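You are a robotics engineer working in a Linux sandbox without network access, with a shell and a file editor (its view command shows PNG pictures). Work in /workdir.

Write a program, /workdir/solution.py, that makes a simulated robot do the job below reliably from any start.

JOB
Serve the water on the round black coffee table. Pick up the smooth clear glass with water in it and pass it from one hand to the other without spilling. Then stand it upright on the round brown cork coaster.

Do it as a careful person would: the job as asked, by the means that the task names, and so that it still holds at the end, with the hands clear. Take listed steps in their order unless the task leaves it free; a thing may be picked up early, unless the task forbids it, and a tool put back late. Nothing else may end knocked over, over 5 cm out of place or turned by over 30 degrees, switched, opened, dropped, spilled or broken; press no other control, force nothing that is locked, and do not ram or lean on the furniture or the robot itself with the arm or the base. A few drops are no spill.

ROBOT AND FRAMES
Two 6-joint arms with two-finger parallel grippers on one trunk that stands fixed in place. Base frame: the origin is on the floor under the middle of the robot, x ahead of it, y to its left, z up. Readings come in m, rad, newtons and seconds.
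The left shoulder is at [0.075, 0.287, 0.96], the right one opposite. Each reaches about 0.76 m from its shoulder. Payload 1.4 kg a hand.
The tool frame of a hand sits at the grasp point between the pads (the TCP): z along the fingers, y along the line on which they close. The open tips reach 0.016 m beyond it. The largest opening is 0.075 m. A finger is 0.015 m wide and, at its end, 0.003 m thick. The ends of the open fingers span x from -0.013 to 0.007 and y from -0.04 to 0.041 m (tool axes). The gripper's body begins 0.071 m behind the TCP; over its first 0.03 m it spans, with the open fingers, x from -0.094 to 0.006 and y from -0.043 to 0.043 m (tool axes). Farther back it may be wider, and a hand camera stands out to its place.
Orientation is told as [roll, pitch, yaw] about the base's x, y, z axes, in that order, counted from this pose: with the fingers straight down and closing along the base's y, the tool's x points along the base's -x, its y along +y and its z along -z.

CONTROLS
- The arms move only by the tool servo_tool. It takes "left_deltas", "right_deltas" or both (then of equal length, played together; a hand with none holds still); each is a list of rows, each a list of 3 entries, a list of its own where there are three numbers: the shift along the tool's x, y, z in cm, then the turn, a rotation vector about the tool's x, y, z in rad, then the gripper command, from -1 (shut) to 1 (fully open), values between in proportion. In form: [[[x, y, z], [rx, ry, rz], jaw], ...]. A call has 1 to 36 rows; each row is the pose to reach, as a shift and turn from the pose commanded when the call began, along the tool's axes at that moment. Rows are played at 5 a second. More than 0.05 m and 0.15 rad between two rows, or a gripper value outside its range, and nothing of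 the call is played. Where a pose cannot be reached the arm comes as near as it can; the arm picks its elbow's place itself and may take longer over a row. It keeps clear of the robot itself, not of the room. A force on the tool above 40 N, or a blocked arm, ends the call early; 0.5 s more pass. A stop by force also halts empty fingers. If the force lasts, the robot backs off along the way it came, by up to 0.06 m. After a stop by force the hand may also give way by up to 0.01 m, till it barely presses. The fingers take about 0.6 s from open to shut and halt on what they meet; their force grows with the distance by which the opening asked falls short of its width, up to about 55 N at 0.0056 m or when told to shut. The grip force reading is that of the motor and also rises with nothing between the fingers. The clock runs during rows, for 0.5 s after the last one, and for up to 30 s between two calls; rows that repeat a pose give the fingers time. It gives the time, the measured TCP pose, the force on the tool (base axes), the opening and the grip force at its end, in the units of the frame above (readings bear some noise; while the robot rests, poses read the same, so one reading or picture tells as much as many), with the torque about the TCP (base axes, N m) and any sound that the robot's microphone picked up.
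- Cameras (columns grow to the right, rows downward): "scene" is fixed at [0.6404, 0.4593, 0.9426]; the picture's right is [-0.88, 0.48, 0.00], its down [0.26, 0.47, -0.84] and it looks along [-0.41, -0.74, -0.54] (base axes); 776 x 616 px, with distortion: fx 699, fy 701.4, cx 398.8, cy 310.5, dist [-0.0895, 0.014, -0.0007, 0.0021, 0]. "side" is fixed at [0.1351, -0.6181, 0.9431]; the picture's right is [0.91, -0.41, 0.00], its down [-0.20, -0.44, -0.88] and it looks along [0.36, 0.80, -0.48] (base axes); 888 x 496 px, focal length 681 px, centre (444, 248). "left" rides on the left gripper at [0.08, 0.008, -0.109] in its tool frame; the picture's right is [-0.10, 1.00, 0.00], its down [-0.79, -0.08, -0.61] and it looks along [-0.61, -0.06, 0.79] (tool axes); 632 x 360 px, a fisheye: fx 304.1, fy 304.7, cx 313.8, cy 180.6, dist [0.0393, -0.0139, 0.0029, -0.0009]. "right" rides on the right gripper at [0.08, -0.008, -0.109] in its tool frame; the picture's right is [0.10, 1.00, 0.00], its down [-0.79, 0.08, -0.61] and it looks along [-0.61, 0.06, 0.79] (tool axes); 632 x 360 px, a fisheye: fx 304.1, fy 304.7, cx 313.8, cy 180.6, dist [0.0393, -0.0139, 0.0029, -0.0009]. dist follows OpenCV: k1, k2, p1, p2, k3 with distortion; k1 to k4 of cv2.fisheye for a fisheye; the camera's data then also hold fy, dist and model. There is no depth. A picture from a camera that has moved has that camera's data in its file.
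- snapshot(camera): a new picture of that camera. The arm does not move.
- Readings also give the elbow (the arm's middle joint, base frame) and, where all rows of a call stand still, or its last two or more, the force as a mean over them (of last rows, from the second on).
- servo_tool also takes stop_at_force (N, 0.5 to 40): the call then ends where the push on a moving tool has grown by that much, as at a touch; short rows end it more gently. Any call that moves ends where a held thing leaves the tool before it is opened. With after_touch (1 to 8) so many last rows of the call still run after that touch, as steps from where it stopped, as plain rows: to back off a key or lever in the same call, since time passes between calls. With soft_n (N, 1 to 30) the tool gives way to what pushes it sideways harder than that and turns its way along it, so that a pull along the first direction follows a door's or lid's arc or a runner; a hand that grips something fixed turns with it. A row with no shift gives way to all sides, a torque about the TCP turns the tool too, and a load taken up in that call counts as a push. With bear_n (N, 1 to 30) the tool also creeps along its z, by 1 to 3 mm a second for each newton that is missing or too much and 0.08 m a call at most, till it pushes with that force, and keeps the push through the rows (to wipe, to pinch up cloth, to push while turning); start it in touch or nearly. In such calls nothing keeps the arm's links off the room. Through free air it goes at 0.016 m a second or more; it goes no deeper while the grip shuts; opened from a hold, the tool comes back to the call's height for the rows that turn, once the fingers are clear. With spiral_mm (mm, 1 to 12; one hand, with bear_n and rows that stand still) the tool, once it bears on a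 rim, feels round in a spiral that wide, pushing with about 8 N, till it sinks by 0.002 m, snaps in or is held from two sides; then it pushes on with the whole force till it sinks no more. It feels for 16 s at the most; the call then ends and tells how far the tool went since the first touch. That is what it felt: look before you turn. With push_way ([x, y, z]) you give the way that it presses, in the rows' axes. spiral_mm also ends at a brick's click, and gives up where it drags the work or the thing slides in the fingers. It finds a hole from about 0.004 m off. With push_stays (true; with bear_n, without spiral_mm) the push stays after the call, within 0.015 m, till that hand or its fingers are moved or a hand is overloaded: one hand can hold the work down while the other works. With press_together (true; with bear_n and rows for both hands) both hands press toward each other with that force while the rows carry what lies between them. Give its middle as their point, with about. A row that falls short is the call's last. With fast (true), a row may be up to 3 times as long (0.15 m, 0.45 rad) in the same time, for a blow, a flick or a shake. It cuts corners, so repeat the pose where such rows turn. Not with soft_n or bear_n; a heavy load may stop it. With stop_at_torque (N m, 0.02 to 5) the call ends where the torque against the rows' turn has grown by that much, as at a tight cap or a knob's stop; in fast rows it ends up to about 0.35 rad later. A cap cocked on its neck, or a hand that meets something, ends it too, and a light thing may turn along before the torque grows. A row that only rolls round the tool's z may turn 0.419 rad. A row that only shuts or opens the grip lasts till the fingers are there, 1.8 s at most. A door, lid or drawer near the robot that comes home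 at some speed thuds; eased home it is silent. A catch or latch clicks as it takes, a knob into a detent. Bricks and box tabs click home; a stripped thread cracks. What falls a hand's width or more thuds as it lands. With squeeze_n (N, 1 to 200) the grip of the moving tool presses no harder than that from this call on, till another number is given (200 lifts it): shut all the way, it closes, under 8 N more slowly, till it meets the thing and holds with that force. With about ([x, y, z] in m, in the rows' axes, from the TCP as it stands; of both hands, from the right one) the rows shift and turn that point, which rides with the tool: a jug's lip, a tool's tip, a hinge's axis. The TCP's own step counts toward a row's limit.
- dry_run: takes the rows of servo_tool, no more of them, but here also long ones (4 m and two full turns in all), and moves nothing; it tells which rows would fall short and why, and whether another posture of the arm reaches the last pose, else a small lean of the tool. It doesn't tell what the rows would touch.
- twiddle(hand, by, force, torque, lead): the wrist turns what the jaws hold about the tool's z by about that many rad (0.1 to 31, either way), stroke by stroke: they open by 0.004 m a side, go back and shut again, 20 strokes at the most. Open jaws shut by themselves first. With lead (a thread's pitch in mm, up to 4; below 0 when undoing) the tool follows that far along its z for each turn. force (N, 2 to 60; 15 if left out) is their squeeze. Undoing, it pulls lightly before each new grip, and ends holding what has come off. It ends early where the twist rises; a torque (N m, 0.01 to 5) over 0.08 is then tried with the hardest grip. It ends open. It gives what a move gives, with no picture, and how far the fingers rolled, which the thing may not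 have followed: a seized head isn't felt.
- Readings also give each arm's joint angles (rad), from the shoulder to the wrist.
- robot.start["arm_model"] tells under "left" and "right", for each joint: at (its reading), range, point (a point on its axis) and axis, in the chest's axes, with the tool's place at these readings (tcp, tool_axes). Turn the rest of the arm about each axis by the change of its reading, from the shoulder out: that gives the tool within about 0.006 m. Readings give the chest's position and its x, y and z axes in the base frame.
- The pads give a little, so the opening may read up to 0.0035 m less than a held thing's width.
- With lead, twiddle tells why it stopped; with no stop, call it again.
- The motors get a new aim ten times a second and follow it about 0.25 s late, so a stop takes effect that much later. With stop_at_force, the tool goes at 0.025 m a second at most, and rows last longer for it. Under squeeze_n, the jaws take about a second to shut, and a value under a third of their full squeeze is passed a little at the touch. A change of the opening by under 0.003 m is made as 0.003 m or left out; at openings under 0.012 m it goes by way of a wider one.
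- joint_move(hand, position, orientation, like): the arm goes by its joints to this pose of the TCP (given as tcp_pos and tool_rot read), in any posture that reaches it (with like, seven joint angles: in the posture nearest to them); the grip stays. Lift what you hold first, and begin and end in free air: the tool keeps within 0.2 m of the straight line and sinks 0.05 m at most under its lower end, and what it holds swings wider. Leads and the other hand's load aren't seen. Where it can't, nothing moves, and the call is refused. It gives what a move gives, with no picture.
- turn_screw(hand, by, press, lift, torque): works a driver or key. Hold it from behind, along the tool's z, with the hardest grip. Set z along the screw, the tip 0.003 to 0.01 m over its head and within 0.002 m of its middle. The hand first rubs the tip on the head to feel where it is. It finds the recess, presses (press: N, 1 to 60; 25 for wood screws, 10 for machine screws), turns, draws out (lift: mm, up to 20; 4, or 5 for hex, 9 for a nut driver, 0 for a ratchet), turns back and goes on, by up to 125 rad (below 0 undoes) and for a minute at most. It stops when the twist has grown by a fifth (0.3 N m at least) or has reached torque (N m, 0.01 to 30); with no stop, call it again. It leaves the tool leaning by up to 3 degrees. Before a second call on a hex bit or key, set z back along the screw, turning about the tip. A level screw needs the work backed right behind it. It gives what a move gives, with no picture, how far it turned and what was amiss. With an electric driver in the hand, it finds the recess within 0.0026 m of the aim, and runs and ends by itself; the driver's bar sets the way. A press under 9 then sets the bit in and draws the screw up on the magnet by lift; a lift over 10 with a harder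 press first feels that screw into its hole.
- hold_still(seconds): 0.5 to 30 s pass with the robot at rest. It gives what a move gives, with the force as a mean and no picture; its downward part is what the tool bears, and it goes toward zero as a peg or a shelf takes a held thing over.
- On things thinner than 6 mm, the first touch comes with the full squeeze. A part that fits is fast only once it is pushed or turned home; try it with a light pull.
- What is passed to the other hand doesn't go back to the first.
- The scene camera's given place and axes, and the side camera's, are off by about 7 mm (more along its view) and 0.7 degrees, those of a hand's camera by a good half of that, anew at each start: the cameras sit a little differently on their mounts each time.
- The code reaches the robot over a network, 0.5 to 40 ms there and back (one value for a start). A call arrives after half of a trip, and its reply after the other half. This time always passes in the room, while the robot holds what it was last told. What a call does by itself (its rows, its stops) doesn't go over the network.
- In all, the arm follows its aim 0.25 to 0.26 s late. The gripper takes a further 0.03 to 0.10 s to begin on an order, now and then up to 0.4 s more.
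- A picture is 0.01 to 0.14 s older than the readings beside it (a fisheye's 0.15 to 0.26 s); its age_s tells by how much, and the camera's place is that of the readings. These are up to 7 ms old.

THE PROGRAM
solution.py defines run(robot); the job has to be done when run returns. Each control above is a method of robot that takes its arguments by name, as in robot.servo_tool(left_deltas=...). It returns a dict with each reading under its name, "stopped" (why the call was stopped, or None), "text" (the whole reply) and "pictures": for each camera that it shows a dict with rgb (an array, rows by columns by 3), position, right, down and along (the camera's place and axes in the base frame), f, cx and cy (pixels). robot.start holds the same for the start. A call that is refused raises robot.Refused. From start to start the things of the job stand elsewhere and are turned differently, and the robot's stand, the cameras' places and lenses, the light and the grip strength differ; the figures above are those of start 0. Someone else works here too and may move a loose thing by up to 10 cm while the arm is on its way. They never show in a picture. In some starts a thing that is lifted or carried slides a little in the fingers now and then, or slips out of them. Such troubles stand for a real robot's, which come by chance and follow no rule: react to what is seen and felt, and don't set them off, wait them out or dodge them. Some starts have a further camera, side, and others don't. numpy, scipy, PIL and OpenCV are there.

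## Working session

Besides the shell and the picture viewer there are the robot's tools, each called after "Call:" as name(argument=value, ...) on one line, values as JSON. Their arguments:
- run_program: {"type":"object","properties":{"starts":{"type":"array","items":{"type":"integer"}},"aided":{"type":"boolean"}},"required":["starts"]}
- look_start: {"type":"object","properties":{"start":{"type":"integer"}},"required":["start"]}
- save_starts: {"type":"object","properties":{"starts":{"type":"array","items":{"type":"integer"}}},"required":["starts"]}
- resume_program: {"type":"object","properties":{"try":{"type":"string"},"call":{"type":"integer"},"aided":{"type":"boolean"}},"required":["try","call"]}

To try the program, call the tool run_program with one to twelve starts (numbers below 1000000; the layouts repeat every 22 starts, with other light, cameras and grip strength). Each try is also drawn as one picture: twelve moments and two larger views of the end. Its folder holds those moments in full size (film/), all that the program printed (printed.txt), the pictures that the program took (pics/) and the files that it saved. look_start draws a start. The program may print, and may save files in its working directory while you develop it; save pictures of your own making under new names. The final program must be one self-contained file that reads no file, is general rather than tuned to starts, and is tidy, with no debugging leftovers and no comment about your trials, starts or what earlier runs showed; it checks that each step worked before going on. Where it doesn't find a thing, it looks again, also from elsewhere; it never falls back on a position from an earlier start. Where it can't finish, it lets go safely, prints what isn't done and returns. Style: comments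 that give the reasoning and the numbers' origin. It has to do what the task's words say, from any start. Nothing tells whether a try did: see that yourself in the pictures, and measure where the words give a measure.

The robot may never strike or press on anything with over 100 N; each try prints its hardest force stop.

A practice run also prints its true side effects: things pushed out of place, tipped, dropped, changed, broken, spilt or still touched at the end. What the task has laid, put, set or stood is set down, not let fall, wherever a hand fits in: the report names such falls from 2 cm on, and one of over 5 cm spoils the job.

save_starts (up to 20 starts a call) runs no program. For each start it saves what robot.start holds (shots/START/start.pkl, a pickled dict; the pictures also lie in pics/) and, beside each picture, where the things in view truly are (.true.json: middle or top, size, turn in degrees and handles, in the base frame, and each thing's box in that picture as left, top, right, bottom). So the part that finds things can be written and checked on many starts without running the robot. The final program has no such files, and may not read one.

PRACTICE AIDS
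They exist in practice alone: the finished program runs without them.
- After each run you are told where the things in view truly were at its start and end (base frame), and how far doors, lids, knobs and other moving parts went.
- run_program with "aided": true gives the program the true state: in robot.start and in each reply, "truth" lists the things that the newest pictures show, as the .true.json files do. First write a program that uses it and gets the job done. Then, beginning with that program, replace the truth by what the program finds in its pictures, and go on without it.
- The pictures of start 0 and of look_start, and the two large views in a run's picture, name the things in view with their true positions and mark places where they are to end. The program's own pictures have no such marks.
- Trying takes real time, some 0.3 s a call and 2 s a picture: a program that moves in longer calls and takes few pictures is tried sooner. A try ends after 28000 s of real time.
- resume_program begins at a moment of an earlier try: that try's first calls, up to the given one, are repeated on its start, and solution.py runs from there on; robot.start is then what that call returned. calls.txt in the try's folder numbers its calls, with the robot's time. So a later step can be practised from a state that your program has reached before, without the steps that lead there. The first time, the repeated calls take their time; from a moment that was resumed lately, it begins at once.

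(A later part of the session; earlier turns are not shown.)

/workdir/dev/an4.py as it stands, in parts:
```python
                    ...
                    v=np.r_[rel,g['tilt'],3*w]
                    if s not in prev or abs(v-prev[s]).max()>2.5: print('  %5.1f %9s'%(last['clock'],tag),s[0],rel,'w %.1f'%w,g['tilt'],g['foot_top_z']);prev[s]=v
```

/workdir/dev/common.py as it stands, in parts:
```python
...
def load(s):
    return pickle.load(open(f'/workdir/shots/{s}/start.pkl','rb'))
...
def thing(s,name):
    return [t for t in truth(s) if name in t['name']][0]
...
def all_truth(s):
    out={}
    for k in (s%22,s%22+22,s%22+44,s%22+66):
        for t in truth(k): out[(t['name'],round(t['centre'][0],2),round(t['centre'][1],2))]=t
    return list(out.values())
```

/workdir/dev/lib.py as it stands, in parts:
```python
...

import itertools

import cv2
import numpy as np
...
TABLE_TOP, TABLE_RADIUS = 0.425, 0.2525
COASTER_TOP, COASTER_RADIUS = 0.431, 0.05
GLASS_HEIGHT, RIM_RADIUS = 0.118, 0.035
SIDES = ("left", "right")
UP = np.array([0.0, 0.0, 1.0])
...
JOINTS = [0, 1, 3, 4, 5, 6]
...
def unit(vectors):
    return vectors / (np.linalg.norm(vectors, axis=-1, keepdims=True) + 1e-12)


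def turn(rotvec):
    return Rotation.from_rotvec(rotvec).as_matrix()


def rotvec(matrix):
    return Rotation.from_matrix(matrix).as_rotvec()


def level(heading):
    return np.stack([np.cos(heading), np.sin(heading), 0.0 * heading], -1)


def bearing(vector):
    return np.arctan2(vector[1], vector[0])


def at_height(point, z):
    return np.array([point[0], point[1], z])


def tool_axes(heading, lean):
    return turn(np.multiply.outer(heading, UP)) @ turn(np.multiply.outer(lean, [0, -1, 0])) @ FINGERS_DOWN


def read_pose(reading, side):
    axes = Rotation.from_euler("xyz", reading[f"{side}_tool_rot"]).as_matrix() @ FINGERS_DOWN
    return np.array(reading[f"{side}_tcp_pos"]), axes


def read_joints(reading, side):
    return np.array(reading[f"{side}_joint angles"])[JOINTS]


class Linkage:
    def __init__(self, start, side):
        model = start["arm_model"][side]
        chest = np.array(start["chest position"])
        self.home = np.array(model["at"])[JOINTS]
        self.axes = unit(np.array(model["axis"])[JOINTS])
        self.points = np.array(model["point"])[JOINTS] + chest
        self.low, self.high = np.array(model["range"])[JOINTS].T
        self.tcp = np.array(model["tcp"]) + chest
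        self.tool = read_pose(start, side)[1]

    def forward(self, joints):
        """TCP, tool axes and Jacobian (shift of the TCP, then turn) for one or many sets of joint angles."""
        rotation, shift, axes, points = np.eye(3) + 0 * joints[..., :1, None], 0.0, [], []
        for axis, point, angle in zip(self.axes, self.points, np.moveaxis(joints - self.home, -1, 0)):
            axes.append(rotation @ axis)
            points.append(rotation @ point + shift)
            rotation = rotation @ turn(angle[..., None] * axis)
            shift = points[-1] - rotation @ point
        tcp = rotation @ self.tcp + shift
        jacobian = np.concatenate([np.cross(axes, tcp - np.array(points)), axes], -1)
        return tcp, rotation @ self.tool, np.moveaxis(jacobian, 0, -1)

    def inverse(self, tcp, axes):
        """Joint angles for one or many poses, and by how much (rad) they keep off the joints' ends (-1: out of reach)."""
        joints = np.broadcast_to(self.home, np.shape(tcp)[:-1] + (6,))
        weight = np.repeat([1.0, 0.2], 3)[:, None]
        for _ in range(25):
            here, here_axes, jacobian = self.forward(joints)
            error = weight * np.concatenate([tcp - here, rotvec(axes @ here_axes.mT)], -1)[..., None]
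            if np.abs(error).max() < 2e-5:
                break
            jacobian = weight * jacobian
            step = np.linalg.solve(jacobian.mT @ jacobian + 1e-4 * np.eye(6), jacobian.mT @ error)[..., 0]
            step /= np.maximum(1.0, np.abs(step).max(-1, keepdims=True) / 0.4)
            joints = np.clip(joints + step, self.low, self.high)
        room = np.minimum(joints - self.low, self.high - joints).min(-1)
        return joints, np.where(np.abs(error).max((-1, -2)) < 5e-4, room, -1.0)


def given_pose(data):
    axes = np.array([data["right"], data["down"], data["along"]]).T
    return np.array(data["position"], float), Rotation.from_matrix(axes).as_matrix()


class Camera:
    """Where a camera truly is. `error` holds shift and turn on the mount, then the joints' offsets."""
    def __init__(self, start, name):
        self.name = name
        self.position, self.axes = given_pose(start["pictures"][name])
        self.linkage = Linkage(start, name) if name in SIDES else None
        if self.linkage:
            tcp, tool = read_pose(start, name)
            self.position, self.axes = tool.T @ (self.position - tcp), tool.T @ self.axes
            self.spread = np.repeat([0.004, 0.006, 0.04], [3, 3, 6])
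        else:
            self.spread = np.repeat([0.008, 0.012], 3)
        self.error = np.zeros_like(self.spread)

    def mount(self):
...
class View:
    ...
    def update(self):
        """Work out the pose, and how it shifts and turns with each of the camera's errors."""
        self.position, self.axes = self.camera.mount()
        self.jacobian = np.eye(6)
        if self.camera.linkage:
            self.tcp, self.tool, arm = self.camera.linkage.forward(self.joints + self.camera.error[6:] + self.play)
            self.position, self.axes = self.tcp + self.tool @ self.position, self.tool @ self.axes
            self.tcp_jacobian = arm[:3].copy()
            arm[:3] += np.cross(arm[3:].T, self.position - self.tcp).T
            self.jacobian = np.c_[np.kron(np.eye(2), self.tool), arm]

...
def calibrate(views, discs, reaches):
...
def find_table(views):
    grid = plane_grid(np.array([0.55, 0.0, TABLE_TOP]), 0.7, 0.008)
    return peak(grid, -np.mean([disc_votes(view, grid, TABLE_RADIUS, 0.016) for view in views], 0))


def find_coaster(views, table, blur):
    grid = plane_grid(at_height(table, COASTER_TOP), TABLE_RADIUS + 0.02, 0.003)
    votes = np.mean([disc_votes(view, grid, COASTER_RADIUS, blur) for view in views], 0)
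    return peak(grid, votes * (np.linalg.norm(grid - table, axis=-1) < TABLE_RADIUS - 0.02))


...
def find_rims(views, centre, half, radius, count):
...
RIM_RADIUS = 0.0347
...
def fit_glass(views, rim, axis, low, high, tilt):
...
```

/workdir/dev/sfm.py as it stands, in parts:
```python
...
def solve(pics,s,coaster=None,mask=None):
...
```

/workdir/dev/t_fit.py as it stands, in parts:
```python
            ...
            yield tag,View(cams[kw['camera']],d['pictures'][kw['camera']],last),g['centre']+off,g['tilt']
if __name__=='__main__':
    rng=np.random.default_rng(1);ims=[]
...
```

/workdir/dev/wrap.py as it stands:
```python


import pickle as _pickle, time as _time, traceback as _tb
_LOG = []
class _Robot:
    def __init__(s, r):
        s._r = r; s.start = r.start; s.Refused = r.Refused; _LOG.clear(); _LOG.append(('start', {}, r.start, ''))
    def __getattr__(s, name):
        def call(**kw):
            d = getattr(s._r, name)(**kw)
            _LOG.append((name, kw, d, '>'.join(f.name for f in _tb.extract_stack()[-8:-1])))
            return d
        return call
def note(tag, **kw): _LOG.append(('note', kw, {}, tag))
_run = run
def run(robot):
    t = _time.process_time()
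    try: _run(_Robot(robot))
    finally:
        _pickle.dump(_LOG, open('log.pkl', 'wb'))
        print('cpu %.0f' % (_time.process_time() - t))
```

View /tmp/a.png

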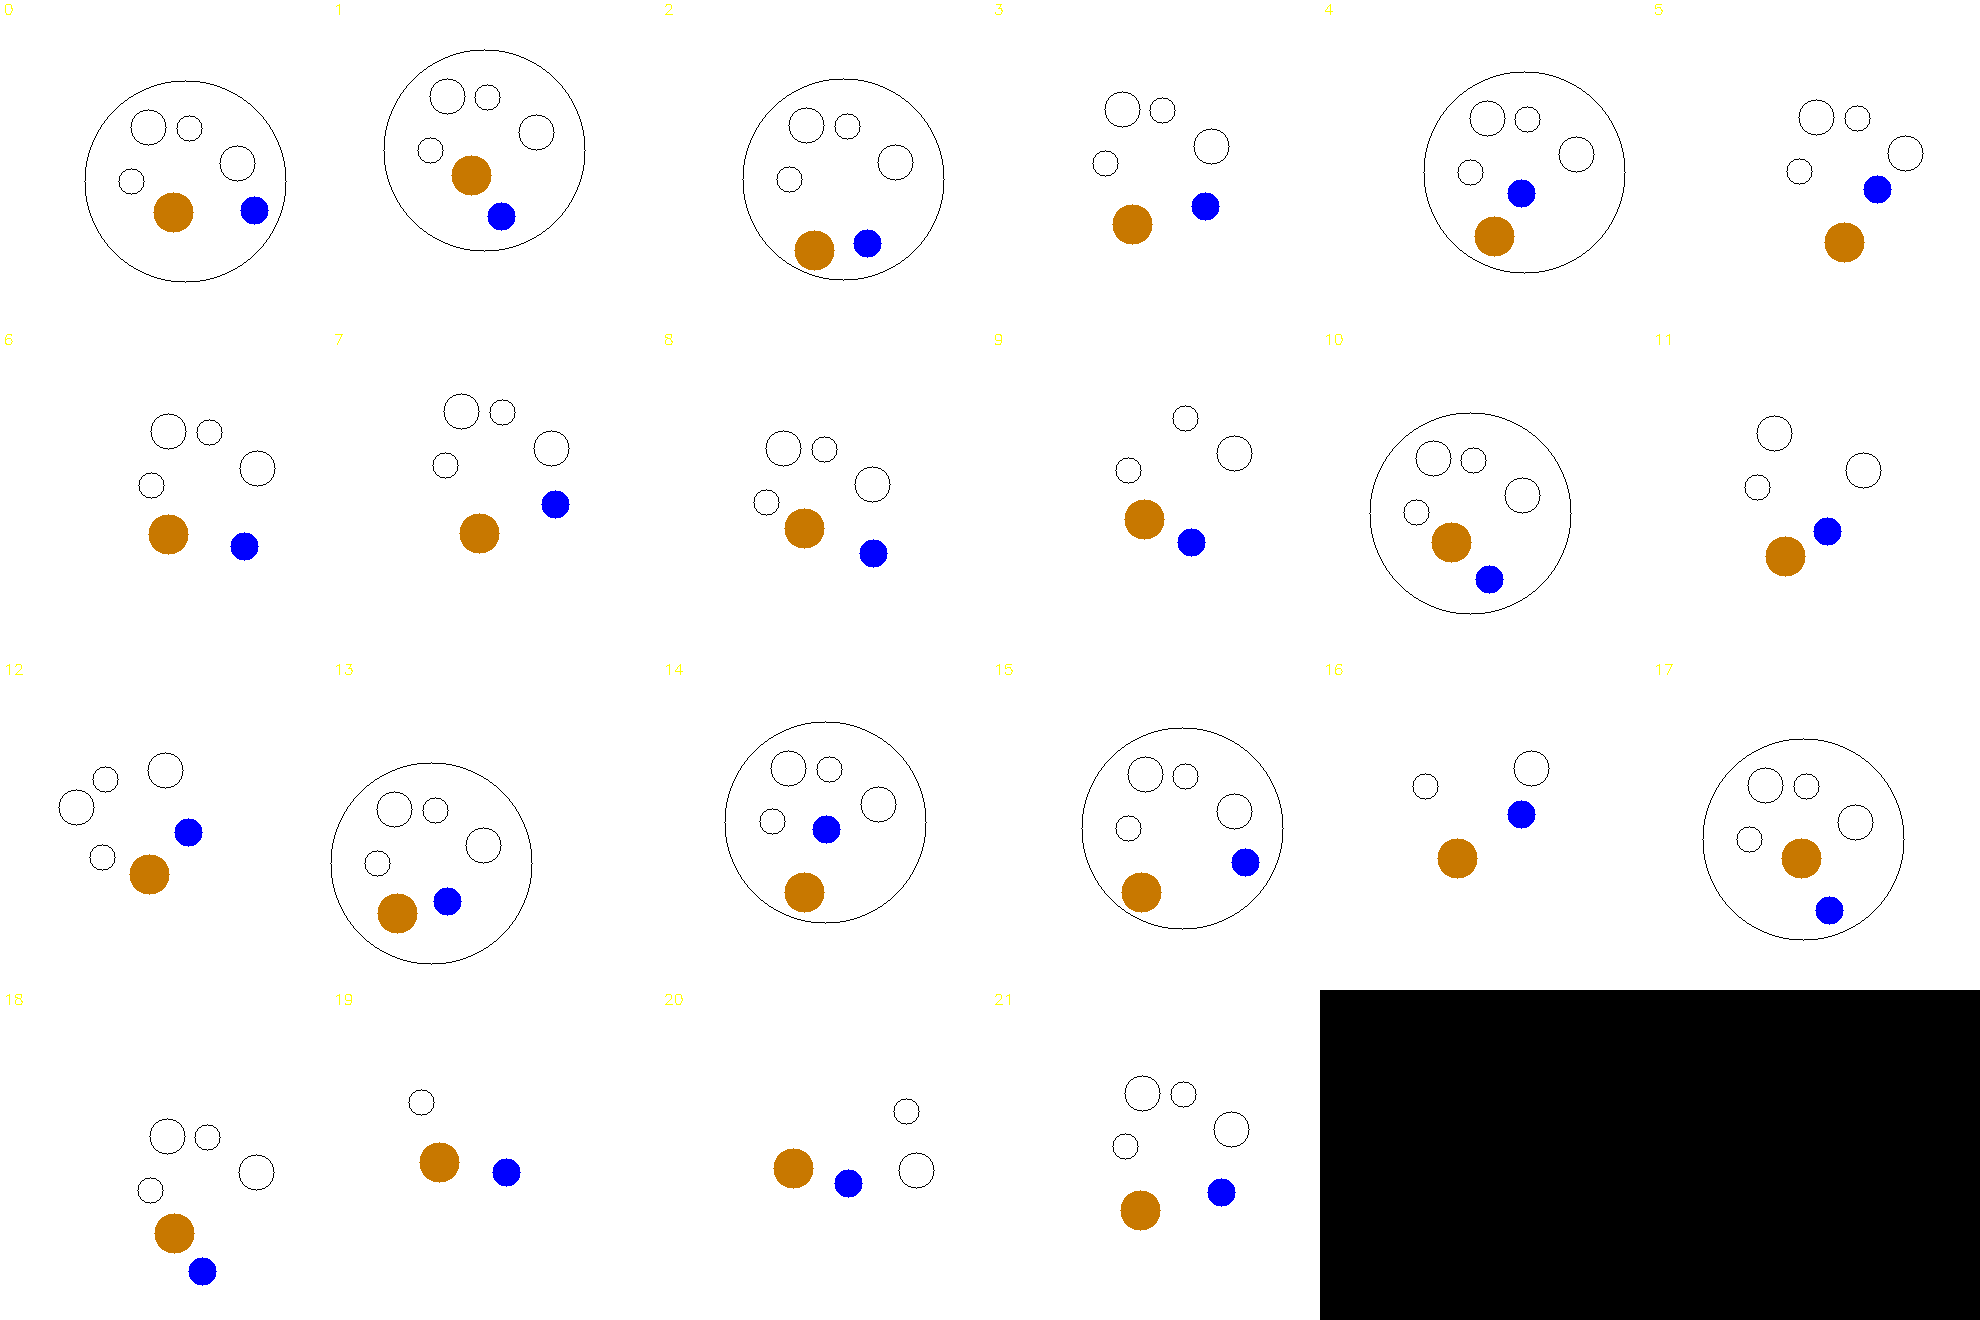

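```bash
cd /workdir/dev; cp lib.py lib_old.py; python - <<'E'
s=open('p1_base.py').read()
a=s.index('class Linkage:');b=s.index('def given_pose')
s=s[:a]+'''class Linkage:
    def __init__(self, start, side, offsets):
        model = start["arm_model"][side]
        chest = np.array(start["chest position"])
        self.offsets = offsets
        self.home = np.array(model["at"])[JOINTS]
        self.axes = unit(np.array(model["axis"])[JOINTS])
        self.points = np.array(model["point"])[JOINTS] + chest
        self.tcp = np.array(model["tcp"]) + chest
        self.tool = read_pose(start, side)[1]
        low, high = np.array(model["range"])[JOINTS].T
        self.low, self.high = low + [0.07, 0.07, 0.25, 0.07, 0.25, 0.07], high - [0.07, 0.07, 0.07, 0.07, 0.25, 0.07]

    def chain(self, angles):
        """TCP, tool axes, and each joint's axis and place, for one or many sets of joint angles."""
        rotation, shift, axes, points = np.eye(3) + 0 * angles[..., :1, None], 0.0, [], []
        for axis, point, angle in zip(self.axes, self.points, np.moveaxis(angles - self.home, -1, 0)):
            axes.append(rotation @ axis)
            points.append(rotation @ point + shift)
            rotation = rotation @ turn(angle[..., None] * axis)
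            shift = points[-1] - rotation @ point
        return rotation @ self.tcp + shift, rotation @ self.tool, np.array(axes), np.array(points)

    def forward(self, joints):
        """True TCP, tool axes and Jacobian (shift of the TCP, then turn) at these readings."""
        tcp, tool, axes, points = self.chain(joints + self.offsets)
        return tcp, tool, np.moveaxis(np.concatenate([np.cross(axes, tcp - points), axes], -1), 0, -1)

    def inverse(self, tcp, tool):
        """Readings that come nearest to these true poses, and their room (rad) to the joints' ends (< 0: out of reach)."""
        joints = np.broadcast_to(self.home, np.shape(tcp)[:-1] + (6,))
        weight = np.repeat([1.0, 0.1], 3)[:, None]
        for _ in range(25):
            here, here_tool, jacobian = self.forward(joints)
            error = weight * np.concatenate([tcp - here, rotvec(tool @ here_tool.mT)], -1)[..., None]
            if np.abs(error).max() < 1e-5:
                break
            jacobian = weight * jacobian
            for _ in range(2):
                step = np.linalg.solve(jacobian.mT @ jacobian + 1e-4 * np.eye(6), jacobian.mT @ error)[..., 0]
                free = np.where(step < 0, joints > self.low, joints < self.high)
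                jacobian = jacobian * free[..., None, :]
            step /= np.maximum(1.0, np.abs(step).max(-1, keepdims=True) / 0.4)
            joints = np.clip(joints + step, self.low, self.high)
        room = np.minimum(joints - self.low, self.high - joints).min(-1)
        return joints, room - 10 * np.linalg.norm(error, axis=(-1, -2))


'''+s[b:]
s=s.replace('''        self.linkage = Linkage(start, name) if name in SIDES else None
        if self.linkage:
''','''        self.error = np.zeros(12 if name in SIDES else 6)
        self.linkage = Linkage(start, name, self.error[6:]) if name in SIDES else None
        if self.linkage:
''').replace("        self.error = np.zeros_like(self.spread)\n","").replace("self.joints + self.camera.error[6:] + self.play","self.joints + self.play")
s=s.replace("import itertools\n","import itertools\nfrom dataclasses import dataclass, replace\n")
open('p1_base.py','w').write(s)
E
cat > p4_hand.py <<'E'


@dataclass(frozen=True)
class Stance:
    """How a hand stands to the upright glass: x along the hand's heading, z up, from the middle of the foot."""
    offset: np.ndarray
    tool: np.ndarray
    way_out: tuple = ()
    jaw: float = 1.0
    widths: tuple = ()

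    def pose(self, foot, heading, shift=0.0):
        spin = turn(np.multiply.outer(heading, UP))
        return foot + spin @ (self.offset + shift), spin @ self.tool


def side_grip(lean):
    return Stance(np.array([-0.006, 0.0, 0.078]), tool_axes(0.0, np.radians(lean)),
                  ((-0.045, 0.0, 0.0), (-0.08, 0.0, 0.12)), 1.0, (0.062, 0.0745))


def rim_pinch(side, lean):
    return Stance(np.array([-0.002, 0.032 * MIRROR[side], GLASS_HEIGHT - PINCH_DEPTH]), tool_axes(0.0, np.radians(lean)),
                  ((0.0, 0.0, 0.06), (-0.02, 0.0, 0.1)), -0.1, (0.0012, 0.016))


def lookout(distance, lean):
    return Stance(np.array([-distance, 0.0, 0.27]), tool_axes(0.0, np.radians(lean)))


PINCH_DEPTH = 0.022
MIRROR = {"left": 1, "right": -1}
SIDE_GRIPS = [side_grip(lean) for lean in (70, 64)]
LOOKOUTS = [lookout(0.22, 30), lookout(0.16, 20), lookout(0.28, 40)]
FRICTION = np.array([2.8, 10, 4, 3.5, 5, 4.5]) / 1000
SAG = np.repeat([0.038, 0.3], 3)
HAND_BALLS = np.array([(-3, 40, 8, 12), (-15, 45, -25, 22), (-15, 38, -60, 24), (-70, 38, -60, 24),
                       (-44, 0, -100, 50), (-44, 0, -170, 55), (40, 0, -122, 12), (86, 8, -117, 18)]) / 1000
HAND_BALLS = np.r_[HAND_BALLS, HAND_BALLS * [1, -1, 1, 1]]


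class Hand:
    def __init__(self, camera, start):
        self.side, self.linkage = camera.name, camera.linkage
        self.shoulder = self.linkage.points[0]
        self.joints = self.aim = self.command = read_joints(start, self.side)
        self.lead = self.trim = np.zeros(6)
        self.jaw, self.load = 1.0, 0.0
        self.grip = self.hold = None
        self.pinches = [rim_pinch(self.side, lean) for lean in (25, 35, 48)]

    def pose(self):
        return self.linkage.forward(self.joints)[:2]

    def glass(self):
        """Foot and axis of the held glass, and the hand's heading."""
        tcp, tool = self.pose()
        frame = tool @ self.hold.tool.T
        return tcp - frame @ self.hold.offset, frame[:, 2], bearing(frame[:, 0])

    def saw_glass(self, foot, axis):
        tcp, tool = self.pose()
        across = unit(np.cross(axis, tool[:, 2]))
        frame = np.array([np.cross(across, axis), across, axis])
        self.hold = replace(self.hold, offset=frame @ (tcp - foot), tool=frame @ tool)

    def rows(self, path, load):
        commands = []
        for joints, share in zip(path, np.linspace(self.load, load, len(path) + 1)[1:]):
            self.lead = np.clip(self.lead + 10 * (joints - self.aim), -FRICTION, FRICTION)
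            self.aim = joints
            commands.append(joints + self.lead + self.trim + share * self.sag())
        origin, axes = self.linkage.chain(self.command)[:2]
        tcps, tools = self.linkage.chain(np.array(commands))[:2]
        self.command, self.load = commands[-1], load
        return [[shift.tolist(), spin.tolist(), self.jaw]
                for shift, spin in zip(100 * (tcps - origin) @ axes, rotvec(axes.T @ tools))]

    def sag(self):
        if not self.hold:
            return 0.0
        _, tool, jacobian = self.linkage.forward(self.aim)
        weight_at = tool @ self.hold.tool.T @ (0.042 * UP - self.hold.offset)
        return SAG * (np.r_[UP, np.cross(weight_at, UP)] @ jacobian)

    def correct(self):
        miss = self.aim - self.joints
        miss *= np.abs(miss) > 0.0015
        self.trim = np.clip(self.trim + miss, -0.04, 0.04)
        self.lead = np.clip(self.lead + 10 * miss, -FRICTION, FRICTION)

    def ease(self, tcp, tool, obstacles):
        joints, room = self.linkage.inverse(tcp, tool)
        wrist = self.linkage.chain(joints)[3][3]
        off_beam = np.hypot(np.maximum(wrist[:, 0] - 0.1, 0), np.maximum(np.abs(wrist[:, 2] - 0.87) - 0.06, 0)) - 0.09
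        balls = tcp[:, None] + HAND_BALLS[:, :3] @ tool.mT
        return np.minimum(np.min([room / 0.25, off_beam / 0.04, clearance(balls, HAND_BALLS[:, 3], obstacles) / 0.03], 0), 1)


def clearance(centres, radii, obstacles):
    """Least gap between each set of balls and the obstacles (upright cylinders: middle of the top, radius)."""
    return np.min([np.maximum(span(centres, top) - radius, centres[..., 2] - top[2]) - radii
                   for top, radius in obstacles], (0, 2))


def span(one, other):
    return np.linalg.norm((one - other)[..., :2], axis=-1)


def wrapped(angle):
    return (angle + np.pi) % (2 * np.pi) - np.pi


class Setback(Exception):
    """A step did not work out; the glass is put down, looked for and taken anew."""


class Body:
    def __init__(self, robot):
        self.robot, self.reading = robot, robot.start
        self.cameras = {name: Camera(robot.start, name) for name in robot.start["pictures"]}
        self.hands = [Hand(self.cameras[side], robot.start) for side in SIDES]

    def other(self, hand):
        return self.hands[hand is self.hands[0]]

    def read(self, reading):
        self.reading = reading
        for hand in self.hands:
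            hand.joints = read_joints(reading, hand.side)
        note('state', **{h.side: dict(cmd=h.command, aim=h.aim, err=self.cameras[h.side].error.copy(), load=h.load, trim=h.trim, hold=h.hold and (h.hold.offset, h.hold.tool)) for h in self.hands})  #DEV

    def holds(self, hand):
        low, high = hand.hold.widths
        return low < self.reading[f"{hand.side}_gripper_width"] < high

    def play(self, paths, loads=None):
        rows = {f"{hand.side}_deltas": hand.rows(path, loads[hand] if loads else hand.load) for hand, path in paths.items()}
        self.read(self.robot.servo_tool(**rows))
        short = [hand for hand in paths if self.reading["stopped"] or np.abs(hand.aim - hand.joints).max() > 0.12]
        for hand in short:
            hand.aim = hand.command = hand.joints
            hand.trim = np.zeros(6)
        if short:
            raise Setback(self.reading["stopped"] or f"the {short[0].side} arm did not get where it was sent")

    def move(self, goals, speed):
        lines = {}
        for hand, (tcp, tool) in goals.items():
            here, here_tool, _ = hand.linkage.forward(hand.aim)
            lines[hand] = here, here_tool, tcp - here, rotvec(tool @ here_tool.T)
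        length = max(max(np.linalg.norm(shift), np.linalg.norm(spin) / 5) for _, _, shift, spin in lines.values())
        count = min(35, 2 + int(1.5 * 5 * length / speed))
        share = np.minimum(1, np.arange(1, count + 2) / count)[:, None]
        share = share * share * (3 - 2 * share)
        self.play({hand: hand.linkage.inverse(here + share * shift, turn(share * spin) @ tool)[0]
                   for hand, (here, tool, shift, spin) in lines.items()})

    def stay(self, hands, rows, loads=None):
        self.play({hand: [hand.aim] * rows for hand in hands}, loads)

    def settle(self, hand):
        for _ in range(2):
            hand.correct()
            self.stay([hand], 2)

    def set_jaw(self, hand, jaw):
        hand.jaw = jaw
        self.stay([hand], 4)

    def shift_weight(self, loads):
        self.stay(loads, 5, loads)

    def look(self, names=None):
        self.read(self.robot.hold_still(seconds=0.5))
        note('look', errs={c: self.cameras[c].error.copy() for c in self.cameras})  #DEV
        return [View(self.cameras[name], self.robot.snapshot(camera=name)["pictures"][name], self.reading)
                for name in names or self.cameras]
E
cat > p5_job.py <<'E'


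TRAVEL, CARRY, CREEP = 0.13, 0.06, 0.025
GAP = 0.04
MAX_SLIDE = 0.012
BARE = 0.078
HEADINGS = np.radians(np.arange(-140, 141, 5))
TRUNK = (np.array([0.0, 0.0, 0.9]), 0.1)
SURVEY = [(35, 0.24, 0.77, 0), (80, 0.2, 0.73, 15), (60, 0.2, 0.7, 35), (30, 0.24, 0.67, 30)]


class Job:
    def __init__(self, robot):
        self.body = Body(robot)
        self.table = find_table([View(self.body.cameras[name], data, robot.start)
                                 for name, data in robot.start["pictures"].items()])[0]
        self.coaster = self.foot = self.axis = self.refuge = None
        self.obstacles = [TRUNK]
        self.giver = self.receiver = None
        self.passed = False
        self.surveys = 0

    # ---- looking

    def survey(self):
        body, views = self.body, []
        middle = np.clip(self.table, [0.56, -0.04, 0], [0.6, 0.04, 0])
        swing, rise = [(0, 0.0), (15, 0.02), (8, -0.015)][self.surveys % 3]
        self.surveys += 1
        for angle, distance, height, lean in SURVEY:
            goals = {}
            for hand in body.hands:
                heading = bearing(middle) - MIRROR[hand.side] * np.radians(angle + swing)
                goals[hand] = middle - distance * level(heading) + (height + rise) * UP, tool_axes(heading, np.radians(lean))
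                hand.jaw = 1.0
            body.move(goals, TRAVEL)
            views += body.look(SIDES if views else None)
        discs = [(self.table, TABLE_RADIUS, False)]
        calibrate(views, discs, (40, 20))
        self.coaster, score = find_coaster(views, self.table, 0.009)
        print('coaster', self.coaster.round(3), score)  #DEV
        if score < 0.15:
            raise Setback("the coaster was not found")
        calibrate(views, discs + [(self.coaster, COASTER_RADIUS, True)], (16, 8, 4, 3))
        rim, score = find_rims(views, self.table + (GLASS_HEIGHT + 0.002) * UP, TABLE_RADIUS, RIM_RADIUS, 1)[0]
        print('rim', rim.round(3), score)  #DEV
        if score < 0.2:
            raise Setback("the clear glass was not found standing on the table")
        self.obstacles = [TRUNK]
        for height, radius, least in ((0.122, 0.0445, 0.14), (0.078, 0.0315, 0.3)):
            self.obstacles += [(top, radius + 0.002) for top, score in find_rims(views, self.table + height * UP, TABLE_RADIUS, radius, 3)
                               if score > least and span(top, rim) > 0.06 and span(top, self.coaster) > 0.06]
        print([(t.round(3).tolist(), r) for t, r in self.obstacles[1:]])  #DEV
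        self.foot = rim - GLASS_HEIGHT * UP
        self.locate_standing(views[-4:])
        note('found', g=self.foot.copy(), C=self.coaster.copy(), T=self.table.copy(), obstacles=self.obstacles)  #DEV

    def locate_standing(self, views):
        window = np.array([0.012, 0.012, 0.006])
        rim, self.axis, score = fit_glass(views, self.foot + GLASS_HEIGHT * UP, UP, -window, window, 0.15)
        print('standing', (1000 * (rim - GLASS_HEIGHT * UP - self.foot)).round(1), np.degrees(self.axis[:2]).round(1), round(score, 2))  #DEV
        if score < 0.15:
            raise Setback("the glass is no longer where it was seen")
        self.foot = self.ground(rim)

    def ground(self, point):
        return at_height(point, COASTER_TOP if span(point, self.coaster) < COASTER_RADIUS else TABLE_TOP)

    def watch(self, hand):
        views = self.body.look()
        if not self.body.holds(hand):
            raise Setback(f"the glass slipped out of the {hand.side} hand")
        foot, axis, _ = hand.glass()
        rim, axis, score = fit_glass(views, foot + GLASS_HEIGHT * axis, axis, [-0.012, -0.012, -0.05], [0.012, 0.012, 0.01], 0.2)
        hand.saw_glass(rim - GLASS_HEIGHT * axis, axis)
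        coaster, votes = find_coaster(views, self.table, 0.004)
        print('watch', hand.side, (1000 * (hand.hold.offset - hand.grip.offset)).round(1), np.degrees(rotvec(hand.hold.tool @ hand.grip.tool.T)).round(1), round(score, 2), 'gap %.0f' % (1000 * (hand.glass()[0][2] - TABLE_TOP)), 'coaster', (1000 * (coaster - self.coaster)).round(), votes.round(2))  #DEV
        if votes > 0.15 and span(coaster, self.coaster) > 0.006:
            self.coaster = coaster
        if span(rim, self.coaster) > BARE:
            self.refuge = self.ground(rim)
        if hand.hold.offset[2] - hand.grip.offset[2] > MAX_SLIDE:
            raise Setback(f"the glass slid down in the {hand.side} hand")

    # ---- planning

    def rate(self, hand, stances, foot, headings):
        """For each heading, the best of the stances (earlier ones are preferred) and its mark."""
        marks = np.array([np.min([hand.ease(*stance.pose(foot, headings, shift), self.obstacles)
                                  for shift in (0.0, *stance.way_out)], 0) - 0.25 * rank
                          for rank, stance in enumerate(stances)])
        return [stances[i] for i in marks.argmax(0)], marks.max(0) - 0.1 * wrapped(headings - bearing(foot - hand.shoulder)) ** 2

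    def choose(self, hand, stances, foot, headings=HEADINGS):
        best, marks = self.rate(hand, stances, foot, headings)
        index = marks.argmax()
        return best[index], headings[index], marks[index]

    def watcher_goal(self, busy, foot, heading):
        hand, foot = self.body.other(busy), at_height(foot, TABLE_TOP)
        stance, heading, _ = self.choose(hand, LOOKOUTS, foot, heading - MIRROR[hand.side] * np.radians(np.arange(80, 161, 5)))
        return {hand: stance.pose(foot, heading)}

    def plan_pass(self):
        options = []
        middle = np.array([0.42, 0.0, TABLE_TOP])
        for rank, spot in enumerate([self.coaster, self.coaster + 0.09 * unit(middle - self.coaster), self.coaster + 0.09 * unit(self.table - self.coaster)]):
            giving = self.rate(self.giver, [self.giver.grip], spot + GAP * UP, HEADINGS)[1]
            pinches, taking = self.rate(self.receiver, self.receiver.pinches, spot + GAP / 2 * UP, HEADINGS + MIRROR[self.giver.side] * np.pi / 2)
            marks = np.minimum(giving, taking)
            index = marks.argmax()
            options.append((marks[index] - 0.5 * (rank > 0), spot, HEADINGS[index], pinches[index]))
            if marks[index] > 0.4:
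                break
        return max(options, key=lambda option: option[0])

    def route(self, hand, spot, heading):
        foot, _, first_heading = hand.glass()
        length = span(foot, spot)
        remaining = np.array([0.41, 0.33, 0.25, 0.17, 0.09, 0.045])
        shares = np.r_[1 - remaining[remaining < length - 0.025] / length, 1.0]
        headings = first_heading + shares * wrapped(heading - first_heading)
        aside = unit(np.cross(UP, spot - foot))
        options = []
        for gap, bow in itertools.product((GAP, 0.15), (0.0, 0.04, -0.04, 0.1, -0.1)):
            feet = foot + shares[:, None] * (spot - foot) + (4 * bow * shares * (1 - shares))[:, None] * aside
            feet[:, 2] = TABLE_TOP + gap
            mark = min(hand.ease(*hand.hold.pose(feet, headings), self.obstacles).min(),
                       clearance(feet[None] + 0.037 * UP, 0.037, self.obstacles)[0] / 0.02,
                       (TABLE_RADIUS - span(feet, self.table).max()) / 0.04)
            options.append((mark - 3 * abs(bow) - 0.8 * (gap > GAP), feet))
        return list(zip(max(options, key=lambda option: option[0])[1], headings))

    # ---- doing

    def pick_up(self, hand, stances):
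        body = self.body
        grip, heading, mark = self.choose(hand, stances, self.foot)
        print('pick', hand.side, np.degrees(heading).round(), round(mark, 2), np.degrees(np.arccos(-grip.tool[2, 2])).round())  #DEV
        near, above = grip.way_out
        hand.jaw = grip.jaw
        body.move({hand: grip.pose(self.foot, heading, above), **self.watcher_goal(hand, self.foot, heading)}, TRAVEL)
        self.locate_standing(body.look())
        body.move({hand: grip.pose(self.foot, heading, near)}, CARRY)
        body.settle(hand)
        self.locate_standing(body.look())
        body.move({hand: grip.pose(self.foot, heading, near)}, CREEP)
        self.refuge = self.foot
        self.close_on(hand, grip, self.foot, heading)
        body.shift_weight({hand: 1.0})
        body.move({hand: grip.pose(at_height(self.foot, TABLE_TOP + GAP), heading)}, CARRY)
        body.settle(hand)
        self.watch(hand)

    def close_on(self, hand, grip, foot, heading):
        hand.grip = hand.hold = grip
        self.body.move({hand: grip.pose(foot, heading)}, CREEP)
        self.body.set_jaw(hand, -1.0)
        if not self.body.holds(hand):
            raise Setback(f"the {hand.side} hand did not get hold of the glass")

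    def carry(self, hand, spot, heading):
        for foot, heading in self.route(hand, spot, heading):
            self.body.move({hand: hand.hold.pose(foot, heading), **self.watcher_goal(hand, foot, heading)}, CARRY)
            self.watch(hand)

    def pass_over(self):
        body, giver, receiver = self.body, self.giver, self.receiver
        mark, spot, heading, pinch = self.plan_pass()
        print('pass', round(mark, 2), spot.round(3), np.degrees(heading).round(), np.degrees(np.arccos(-pinch.tool[2, 2])).round())  #DEV
        self.carry(giver, spot, heading)
        heading += MIRROR[giver.side] * np.pi / 2

        def under_rim():
            foot, axis, _ = giver.glass()
            return foot + GLASS_HEIGHT * (axis - UP)

        near, above = pinch.way_out
        receiver.jaw = pinch.jaw
        body.move({receiver: pinch.pose(under_rim(), heading, above)}, TRAVEL)
        body.move({receiver: pinch.pose(under_rim(), heading, near)}, CARRY)
        body.settle(receiver)
        self.watch(giver)
        body.move({receiver: pinch.pose(under_rim(), heading, near)}, CREEP)
        self.close_on(receiver, pinch, under_rim(), heading)
        body.look()  #DEV
        body.shift_weight({giver: 0.0, receiver: 1.0})
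        self.release(giver)
        self.passed = body.holds(receiver)
        body.move(self.watcher_goal(receiver, spot, heading), TRAVEL)
        self.watch(receiver)

    def release(self, hand):
        tcp, tool = hand.pose()
        spin = turn(hand.glass()[2] * UP)
        near, above = hand.grip.way_out
        if hand.jaw == -1.0 and not self.body.holds(hand):
            near, above = 0.05 * UP, 0.1 * UP
        else:
            self.body.set_jaw(hand, hand.grip.jaw)
        hand.load = 0.0
        tcp, tool = hand.linkage.forward(hand.aim)[:2]
        self.body.move({hand: (tcp + spin @ near, tool)}, CREEP)
        hand.grip = hand.hold = None
        self.body.move({hand: (tcp + spin @ above, tool)}, TRAVEL)

    def set_down(self, hand, spot):
        body = self.body
        foot, _, heading = hand.glass()
        if span(foot, spot) > 0.01 or foot[2] > spot[2] + 0.015:
            body.move({hand: hand.hold.pose(at_height(foot, COASTER_TOP + 0.012), heading)}, CREEP)
            body.move({hand: hand.hold.pose(at_height(spot, COASTER_TOP + 0.012), heading)}, CREEP)
            body.settle(hand)
        tcp, tool = hand.hold.pose(spot, heading)
        body.move({hand: (tcp, tool)}, CREEP)
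        body.shift_weight({hand: 0.0})
        print('sunk', (1000 * (hand.pose()[0] - tcp)).round(1))  #DEV
        self.foot = spot
        self.release(hand)

    def serve(self):
        hand = self.receiver
        for _ in range(3):
            foot, _, heading = hand.glass()
            if span(foot, self.coaster) > 0.03:
                _, heading, mark = self.choose(hand, [hand.hold], self.coaster)
            self.carry(hand, self.coaster, heading)
            if span(hand.glass()[0], self.coaster) < 0.02:
                return self.set_down(hand, self.coaster)
        raise Setback("the glass could not be brought over the coaster")

    def let_go(self):
        for hand in sorted(self.body.hands, key=lambda hand: hand.load):
            if hand.hold and hand.load and self.body.holds(hand):
                onto_coaster = self.passed and span(hand.glass()[0], self.coaster) < BARE
                self.set_down(hand, self.coaster if onto_coaster else self.refuge)
            elif hand.hold:
                self.release(hand)

    def served(self):
        return self.passed and span(self.foot, self.coaster) < 0.015

    def attempt(self):
        if self.passed:
            self.pick_up(self.receiver, self.receiver.pinches)
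        else:
            if not self.giver:
                self.giver = min(self.body.hands, key=lambda hand: span(hand.shoulder, self.foot) - span(hand.shoulder, self.coaster))
                self.receiver = self.body.other(self.giver)
            self.pick_up(self.giver, SIDE_GRIPS)
            self.pass_over()
        self.serve()


def run(robot):
    job = Job(robot)
    for _ in range(6):
        try:
            job.let_go()
            job.survey()
            if job.served():
                print("Done: the glass was passed from hand to hand and stands on the coaster.")
                return
            job.attempt()
        except Setback as setback:
            print(f"Setback: {setback}.")
    print("Not done")
E
cat > build.sh <<'E'
#!/bin/sh
cd /workdir/dev
cat p1_base.py p2_rims.py p3_fit.py p4_hand.py p5_job.py > lib.py
if [ "$1" = final ]; then grep -v '#DEV' lib.py > ../solution.py; else cat lib.py wrap.py > ../solution.py; fi
echo "def note(*a,**k): pass" >> lib.py
python -m py_compile ../solution.py
E
chmod +x build.sh; ./build.sh
cat > t_plan.py <<'E'
import time
from common import *;from lib import *
class R: pass
def job(s):
    r=R();r.start=load(s);j=Job(r);j.coaster=at_height(thing(s,'coaster')['centre'],COASTER_TOP);j.foot=at_height(thing(s,'clear')['centre'],TABLE_TOP)
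    j.obstacles+=[(at_height(t['centre'],t['foot_top_z'][1]),t['size'][0]/2) for t in all_truth(s) if 'used' in t['name'] and 'clear' not in t['name']]
    j.receiver,j.giver=j.body.hands;return j
ln=lambda g:np.degrees(np.arccos(-g.tool[2,2]))
if __name__=='__main__':
  for s in range(22):
    j=job(s);t=time.process_time();g,h,m=j.choose(j.giver,SIDE_GRIPS,j.foot);j.giver.grip=g;t1=time.process_time()
    m2,spot,h2,p=j.plan_pass();t2=time.process_time();o=''
    for hand,f,hh in ((j.receiver,j.foot,h),(j.receiver,spot,h2),(j.giver,spot,h2-np.pi/2)):
        st,h3,m3=j.choose(hand,LOOKOUTS,f,hh-MIRROR[hand.side]*np.radians(np.arange(80,161,5)));o+=' | %2.0f %4.0f %5.2f'%(ln(st),np.degrees(h3),m3)
    print('%2d'%s,j.foot[:2].round(2),'\tpick ln %2.0f h %3.0f m %.2f | pass %s off %.2f h %3.0f ln %2.0f m %.2f'%(ln(g),np.degrees(h),m,spot[:2].round(2),span(spot,j.coaster),np.degrees(h2),ln(p),m2),o,'%.2f %.2f %.2f'%(t1-t,t2-t1,time.process_time()-t2))
E
python t_plan.py
```

```text
 0 [ 0.47 -0.22] 	pick ln 64 h  50 m 0.70 | pass [ 0.47 -0.02] off 0.00 h  65 ln 25 m 0.86  | 30  -50  1.00 | 30  -40  1.00 | 30   55  0.99 0.08 0.16 0.06
 1 [ 0.46 -0.02] 	pick ln 64 h  75 m 0.57 | pass [0.56 0.06] off 0.00 h  55 ln 25 m 0.77  | 30  -45  1.00 | 30  -25  1.00 | 30   45  1.00 0.08 0.22 0.08
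 2 [ 0.39 -0.11] 	pick ln 64 h  70 m 0.58 | pass [0.37 0.03] off 0.00 h  85 ln 25 m 0.95  | 30  -60  1.00 | 30  -70  0.97 | 30   75  0.97 0.11 0.21 0.05
 3 [ 0.48 -0.13] 	pick ln 64 h  65 m 0.68 | pass [0.44 0.06] off 0.00 h  70 ln 25 m 0.98  | 30  -45  1.00 | 30  -55  0.98 | 30   60  0.99 0.11 0.21 0.06
 4 [ 0.52 -0.09] 	pick ln 64 h -10 m 0.51 | pass [ 0.41 -0.02] off 0.00 h  75 ln 25 m 0.96  | 30  -90  0.93 | 30  -60  0.99 | 30   65  0.98 0.08 0.21 0.10
 5 [ 0.53 -0.16] 	pick ln 64 h -25 m 0.58 | pass [ 0.4  -0.07] off 0.00 h  75 ln 25 m 0.95  | 30 -105 -0.58 | 30  -60  1.00 | 30   65  0.97 0.11 0.20 0.08
 6 [ 0.46 -0.2 ] 	pick ln 64 h  55 m 0.70 | pass [ 0.49 -0.01] off 0.00 h  60 ln 25 m 0.98  | 30  -50  1.00 | 30  -35  1.00 | 30   50  0.99 0.11 0.15 0.07
 7 [ 0.56 -0.15] 	pick ln 64 h  40 m 0.43 | pass [0.49 0.04] off 0.00 h  60 ln 25 m 0.99  | 30  -40  1.00 | 30  -30  1.00 | 30   50  1.00 0.11 0.17 0.09
 8 [ 0.44 -0.12] 	pick ln 64 h  65 m 0.70 | pass [0.5  0.05] off 0.00 h  15 ln 25 m 0.94  | 30  -50  1.00 | 30  -65  0.96 | 30   40  1.00 0.11 0.21 0.06
 9 [ 0.47 -0.09] 	pick ln 64 h  70 m 0.68 | pass [0.53 0.03] off 0.00 h  55 ln 25 m 0.99  | 30  -45  1.00 | 30  -30  1.00 | 30   45  1.00 0.09 0.23 0.08
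10 [ 0.38 -0.01] 	pick ln 64 h  85 m 0.70 | pass [0.47 0.08] off 0.00 h  10 ln 25 m 0.92  | 30  -65  0.99 | 30  -70  0.95 | 30   45  1.00 0.11 0.24 0.06
11 [ 0.5  -0.03] 	pick ln 64 h   5 m 0.49 | pass [0.43 0.07] off 0.00 h  70 ln 25 m 0.98  | 30  -75  0.96 | 30  -55  0.98 | 30   60  0.99 0.11 0.23 0.09
12 [ 0.57 -0.06] 	pick ln 64 h  25 m 0.25 | pass [0.46 0.04] off 0.00 h  65 ln 25 m 0.87  | 30  -55  0.99 | 30  -45  1.00 | 30   55  0.99 0.10 0.20 0.09
13 [0.4  0.12] 	pick ln 64 h  70 m 0.38 | pass [0.37 0.24] off 0.00 h  60 ln 25 m 0.77  | 30  -60  0.97 | 30  -55  0.72 | 30   65  1.00 0.11 0.17 0.07
14 [ 0.58 -0.  ] 	pick ln 64 h  30 m -0.02 | pass [0.42 0.05] off 0.00 h  75 ln 25 m 0.97  | 30  -50  0.99 | 30  -55  0.99 | 30   65  0.99 0.07 0.14 0.06
15 [ 0.49 -0.23] 	pick ln 64 h  50 m 0.69 | pass [0.42 0.04] off 0.00 h  75 ln 25 m 0.97  | 30  -50  1.00 | 30  -55  0.99 | 30   65  0.99 0.08 0.21 0.08
16 [ 0.62 -0.09] 	pick ln 64 h  20 m -0.00 | pass [0.5  0.07] off 0.00 h  50 ln 25 m 1.00  | 30  -60  0.98 | 30  -30  1.00 | 30   40  1.00 0.07 0.19 0.09
17 [ 0.38 -0.04] 	pick ln 64 h  80 m 0.70 | pass [0.5  0.03] off 0.00 h  20 ln 25 m 0.95  | 30  -65  0.99 | 30  -60  0.97 | 30   35  1.00 0.08 0.14 0.04
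18 [ 0.3  -0.09] 	pick ln 64 h  85 m 0.37 | pass [ 0.39 -0.02] off 0.00 h  80 ln 25 m 0.95  | 20  -75  0.74 | 30  -60  0.99 | 30   70  0.97 0.08 0.19 0.07
19 [ 0.54 -0.03] 	pick ln 64 h  40 m 0.30 | pass [0.5  0.08] off 0.09 h  50 ln 25 m 0.49  | 30  -40  1.00 | 30  -30  1.00 | 30   40  1.00 0.11 0.36 0.06
20 [ 0.52 -0.06] 	pick ln 64 h   0 m 0.47 | pass [0.55 0.08] off 0.00 h  40 ln 25 m 0.81  | 30  -80  0.95 | 30  -40  0.99 | 30   35  1.00 0.07 0.19 0.08
21 [ 0.49 -0.17] 	pick ln 64 h  60 m 0.69 | pass [0.45 0.04] off 0.00 h  70 ln 25 m 0.97  | 30  -45  1.00 | 30  -50  0.99 | 30   60  0.99 0.07 0.15 0.07
```

```bash
cd /workdir/dev; cat > /tmp/a.py <<'E'
import sys;sys.path.insert(0,'/workdir/dev')
from t_plan import *
np.set_printoptions(precision=2,suppress=True,linewidth=200)
for s in (0,14,16,18):
  j=job(s);H=np.radians(np.arange(-20,121,10));print(s,np.degrees(bearing(j.foot-j.giver.shoulder)),span(j.foot,j.giver.shoulder));print('   ',np.degrees(H))
  for l in (70,64,58):
    g=side_grip(l);q,room=j.giver.linkage.inverse(*g.pose(j.foot,H));print(l,'room',room);print('   elbow',q[:,2]);print('   pitch',q[:,3])
E
python /tmp/a.py
```

```text
0 10.418095933293527 0.42083775971269494
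    [-20. -10.   0.  10.  20.  30.  40.  50.  60.  70.  80.  90. 100. 110. 120.]
70 room [-0.01 -0.09 -0.16 -0.18 -0.16 -0.1  -0.02  0.17  0.21  0.11  0.07 -0.03 -0.16 -0.3  -0.52]
   elbow [1.67 1.73 1.78 1.8  1.78 1.73 1.67 1.62 1.55 1.41 1.09 0.61 0.55 0.5  0.28]
   pitch [-1.47 -1.47 -1.47 -1.47 -1.47 -1.47 -1.47 -1.29 -0.97 -0.47  0.25  0.89  0.97  1.02  1.25]
64 room [ 0.13 -0.01 -0.06 -0.08 -0.06 -0.01  0.12  0.25  0.28  0.21  0.17  0.08 -0.1  -0.24 -0.37]
   elbow [1.73 1.76 1.8  1.81 1.8  1.76 1.73 1.68 1.6  1.45 1.19 0.74 0.51 0.46 0.42]
   pitch [-1.33 -1.47 -1.47 -1.47 -1.47 -1.47 -1.35 -1.14 -0.84 -0.4   0.16  0.78  1.01  1.05  1.1 ]
58 room [ 0.28  0.14  0.06  0.03  0.06  0.13  0.27  0.32  0.34  0.32  0.28  0.2  -0.04 -0.18 -0.32]
   elbow [1.76 1.8  1.82 1.83 1.82 1.8  1.76 1.71 1.62 1.49 1.27 0.94 0.55 0.43 0.39]
   pitch [-1.18 -1.32 -1.41 -1.43 -1.41 -1.33 -1.2  -1.   -0.72 -0.35  0.1   0.59  0.99  1.08  1.12]
14 29.84401504345859 0.5950079159137297
    [-20. -10.   0.  10.  20.  30.  40.  50.  60.  70.  80.  90. 100. 110. 120.]
70 room [-0.2  -0.12 -0.07 -0.04 -0.02 -0.01 -0.02 -0.04 -0.07 -0.12 -0.49 -0.5  -0.53 -0.6  -0.68]
   elbow [0.64 0.7  0.78 0.85 0.89 0.91 0.89 0.84 0.78 0.7  0.28 0.28 0.28 0.28 0.28]
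   pitch [-0.38 -0.55 -0.71 -0.85 -0.94 -0.96 -0.93 -0.85 -0.71 -0.54  0.31  0.35  0.39  0.43  0.47]
64 room [-0.41 -0.07 -0.01  0.03  0.05  0.06  0.05  0.03 -0.01 -0.07 -0.16 -0.25 -0.36 -0.54 -0.63]
   elbow [0.28 0.64 0.72 0.84 0.91 0.93 0.91 0.84 0.72 0.64 0.58 0.54 0.49 0.28 0.28]
   pitch [ 0.32 -0.41 -0.58 -0.73 -0.81 -0.84 -0.81 -0.73 -0.58 -0.41 -0.26 -0.13 -0.01  0.44  0.48]
58 room [-0.13 -0.04  0.04  0.08  0.1   0.11  0.1   0.08  0.04 -0.04 -0.13 -0.23 -0.42 -0.49 -0.58]
   elbow [0.53 0.57 0.7  0.84 0.91 0.93 0.9  0.84 0.7  0.57 0.52 0.49 0.28 0.28 0.28]
   pitch [-0.13 -0.24 -0.42 -0.57 -0.65 -0.68 -0.65 -0.57 -0.41 -0.24 -0.13 -0.02  0.4   0.44  0.48]
16 20.637429609698287 0.5932704695162233
    [-20. -10.   0.  10.  20.  30.  40.  50.  60.  70.  80.  90. 100. 110. 120.]
70 room [-0.12 -0.07 -0.04 -0.02 -0.01 -0.02 -0.03 -0.06 -0.11 -0.18 -0.27 -0.53 -0.59 -0.67 -0.76]
   elbow [0.7  0.78 0.85 0.9  0.91 0.9  0.86 0.79 0.71 0.64 0.6  0.28 0.28 0.28 0.28]
   pitch [-0.54 -0.71 -0.85 -0.94 -0.98 -0.95 -0.87 -0.73 -0.56 -0.39 -0.27  0.4   0.44  0.48  0.52]
64 room [-0.07 -0.    0.04  0.06  0.06  0.06  0.04  0.   -0.06 -0.14 -0.43 -0.47 -0.53 -0.62 -0.71]
   elbow [0.64 0.72 0.85 0.92 0.94 0.93 0.86 0.73 0.65 0.59 0.28 0.28 0.28 0.28 0.28]
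   pitch [-0.4  -0.58 -0.73 -0.82 -0.85 -0.82 -0.75 -0.6  -0.42 -0.27  0.36  0.4   0.44  0.48  0.52]
58 room [-0.04  0.04  0.09  0.11  0.11  0.11  0.09  0.05 -0.03 -0.35 -0.37 -0.41 -0.48 -0.57 -0.66]
   elbow [0.57 0.71 0.85 0.92 0.94 0.92 0.86 0.73 0.57 0.28 0.28 0.28 0.28 0.28 0.28]
   pitch [-0.23 -0.42 -0.57 -0.66 -0.69 -0.66 -0.59 -0.44 -0.25  0.33  0.36  0.4   0.44  0.49  0.53]
18 41.117101439636315 0.3132602751706638
    [-20. -10.   0.  10.  20.  30.  40.  50.  60.  70.  80.  90. 100. 110. 120.]
70 room [ 0.06  0.11 -0.01 -0.14 -0.27 -0.38 -0.44 -0.4  -0.29 -0.17 -0.04  0.14  0.07  0.08 -0.1 ]
   elbow [1.73 1.88 1.93 1.97 2.01 2.07 2.13 2.08 2.02 1.98 1.94 1.9  1.78 1.52 1.45]
   pitch [-0.32 -1.   -1.47 -1.47 -1.47 -1.47 -1.47 -1.47 -1.47 -1.47 -1.47 -1.13 -0.49  0.21  0.38]
64 room [ 0.17  0.22  0.1  -0.09 -0.2  -0.29 -0.34 -0.31 -0.22 -0.12  0.02  0.25  0.18  0.17 -0.04]
   elbow [1.8  1.93 1.99 2.02 2.06 2.1  2.14 2.11 2.07 2.03 2.   1.95 1.84 1.65 1.48]
   pitch [-0.42 -0.95 -1.37 -1.47 -1.47 -1.47 -1.47 -1.47 -1.47 -1.47 -1.45 -1.06 -0.55  0.01  0.36]
58 room [ 0.28  0.34  0.2  -0.03 -0.13 -0.2  -0.24 -0.21 -0.15 -0.05  0.13  0.33  0.29  0.27  0.05]
   elbow [1.86 1.98 2.04 2.07 2.1  2.13 2.15 2.13 2.1  2.08 2.05 1.99 1.89 1.74 1.54]
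   pitch [-0.48 -0.91 -1.26 -1.47 -1.47 -1.47 -1.47 -1.47 -1.47 -1.47 -1.33 -1.   -0.58 -0.13  0.28]
```

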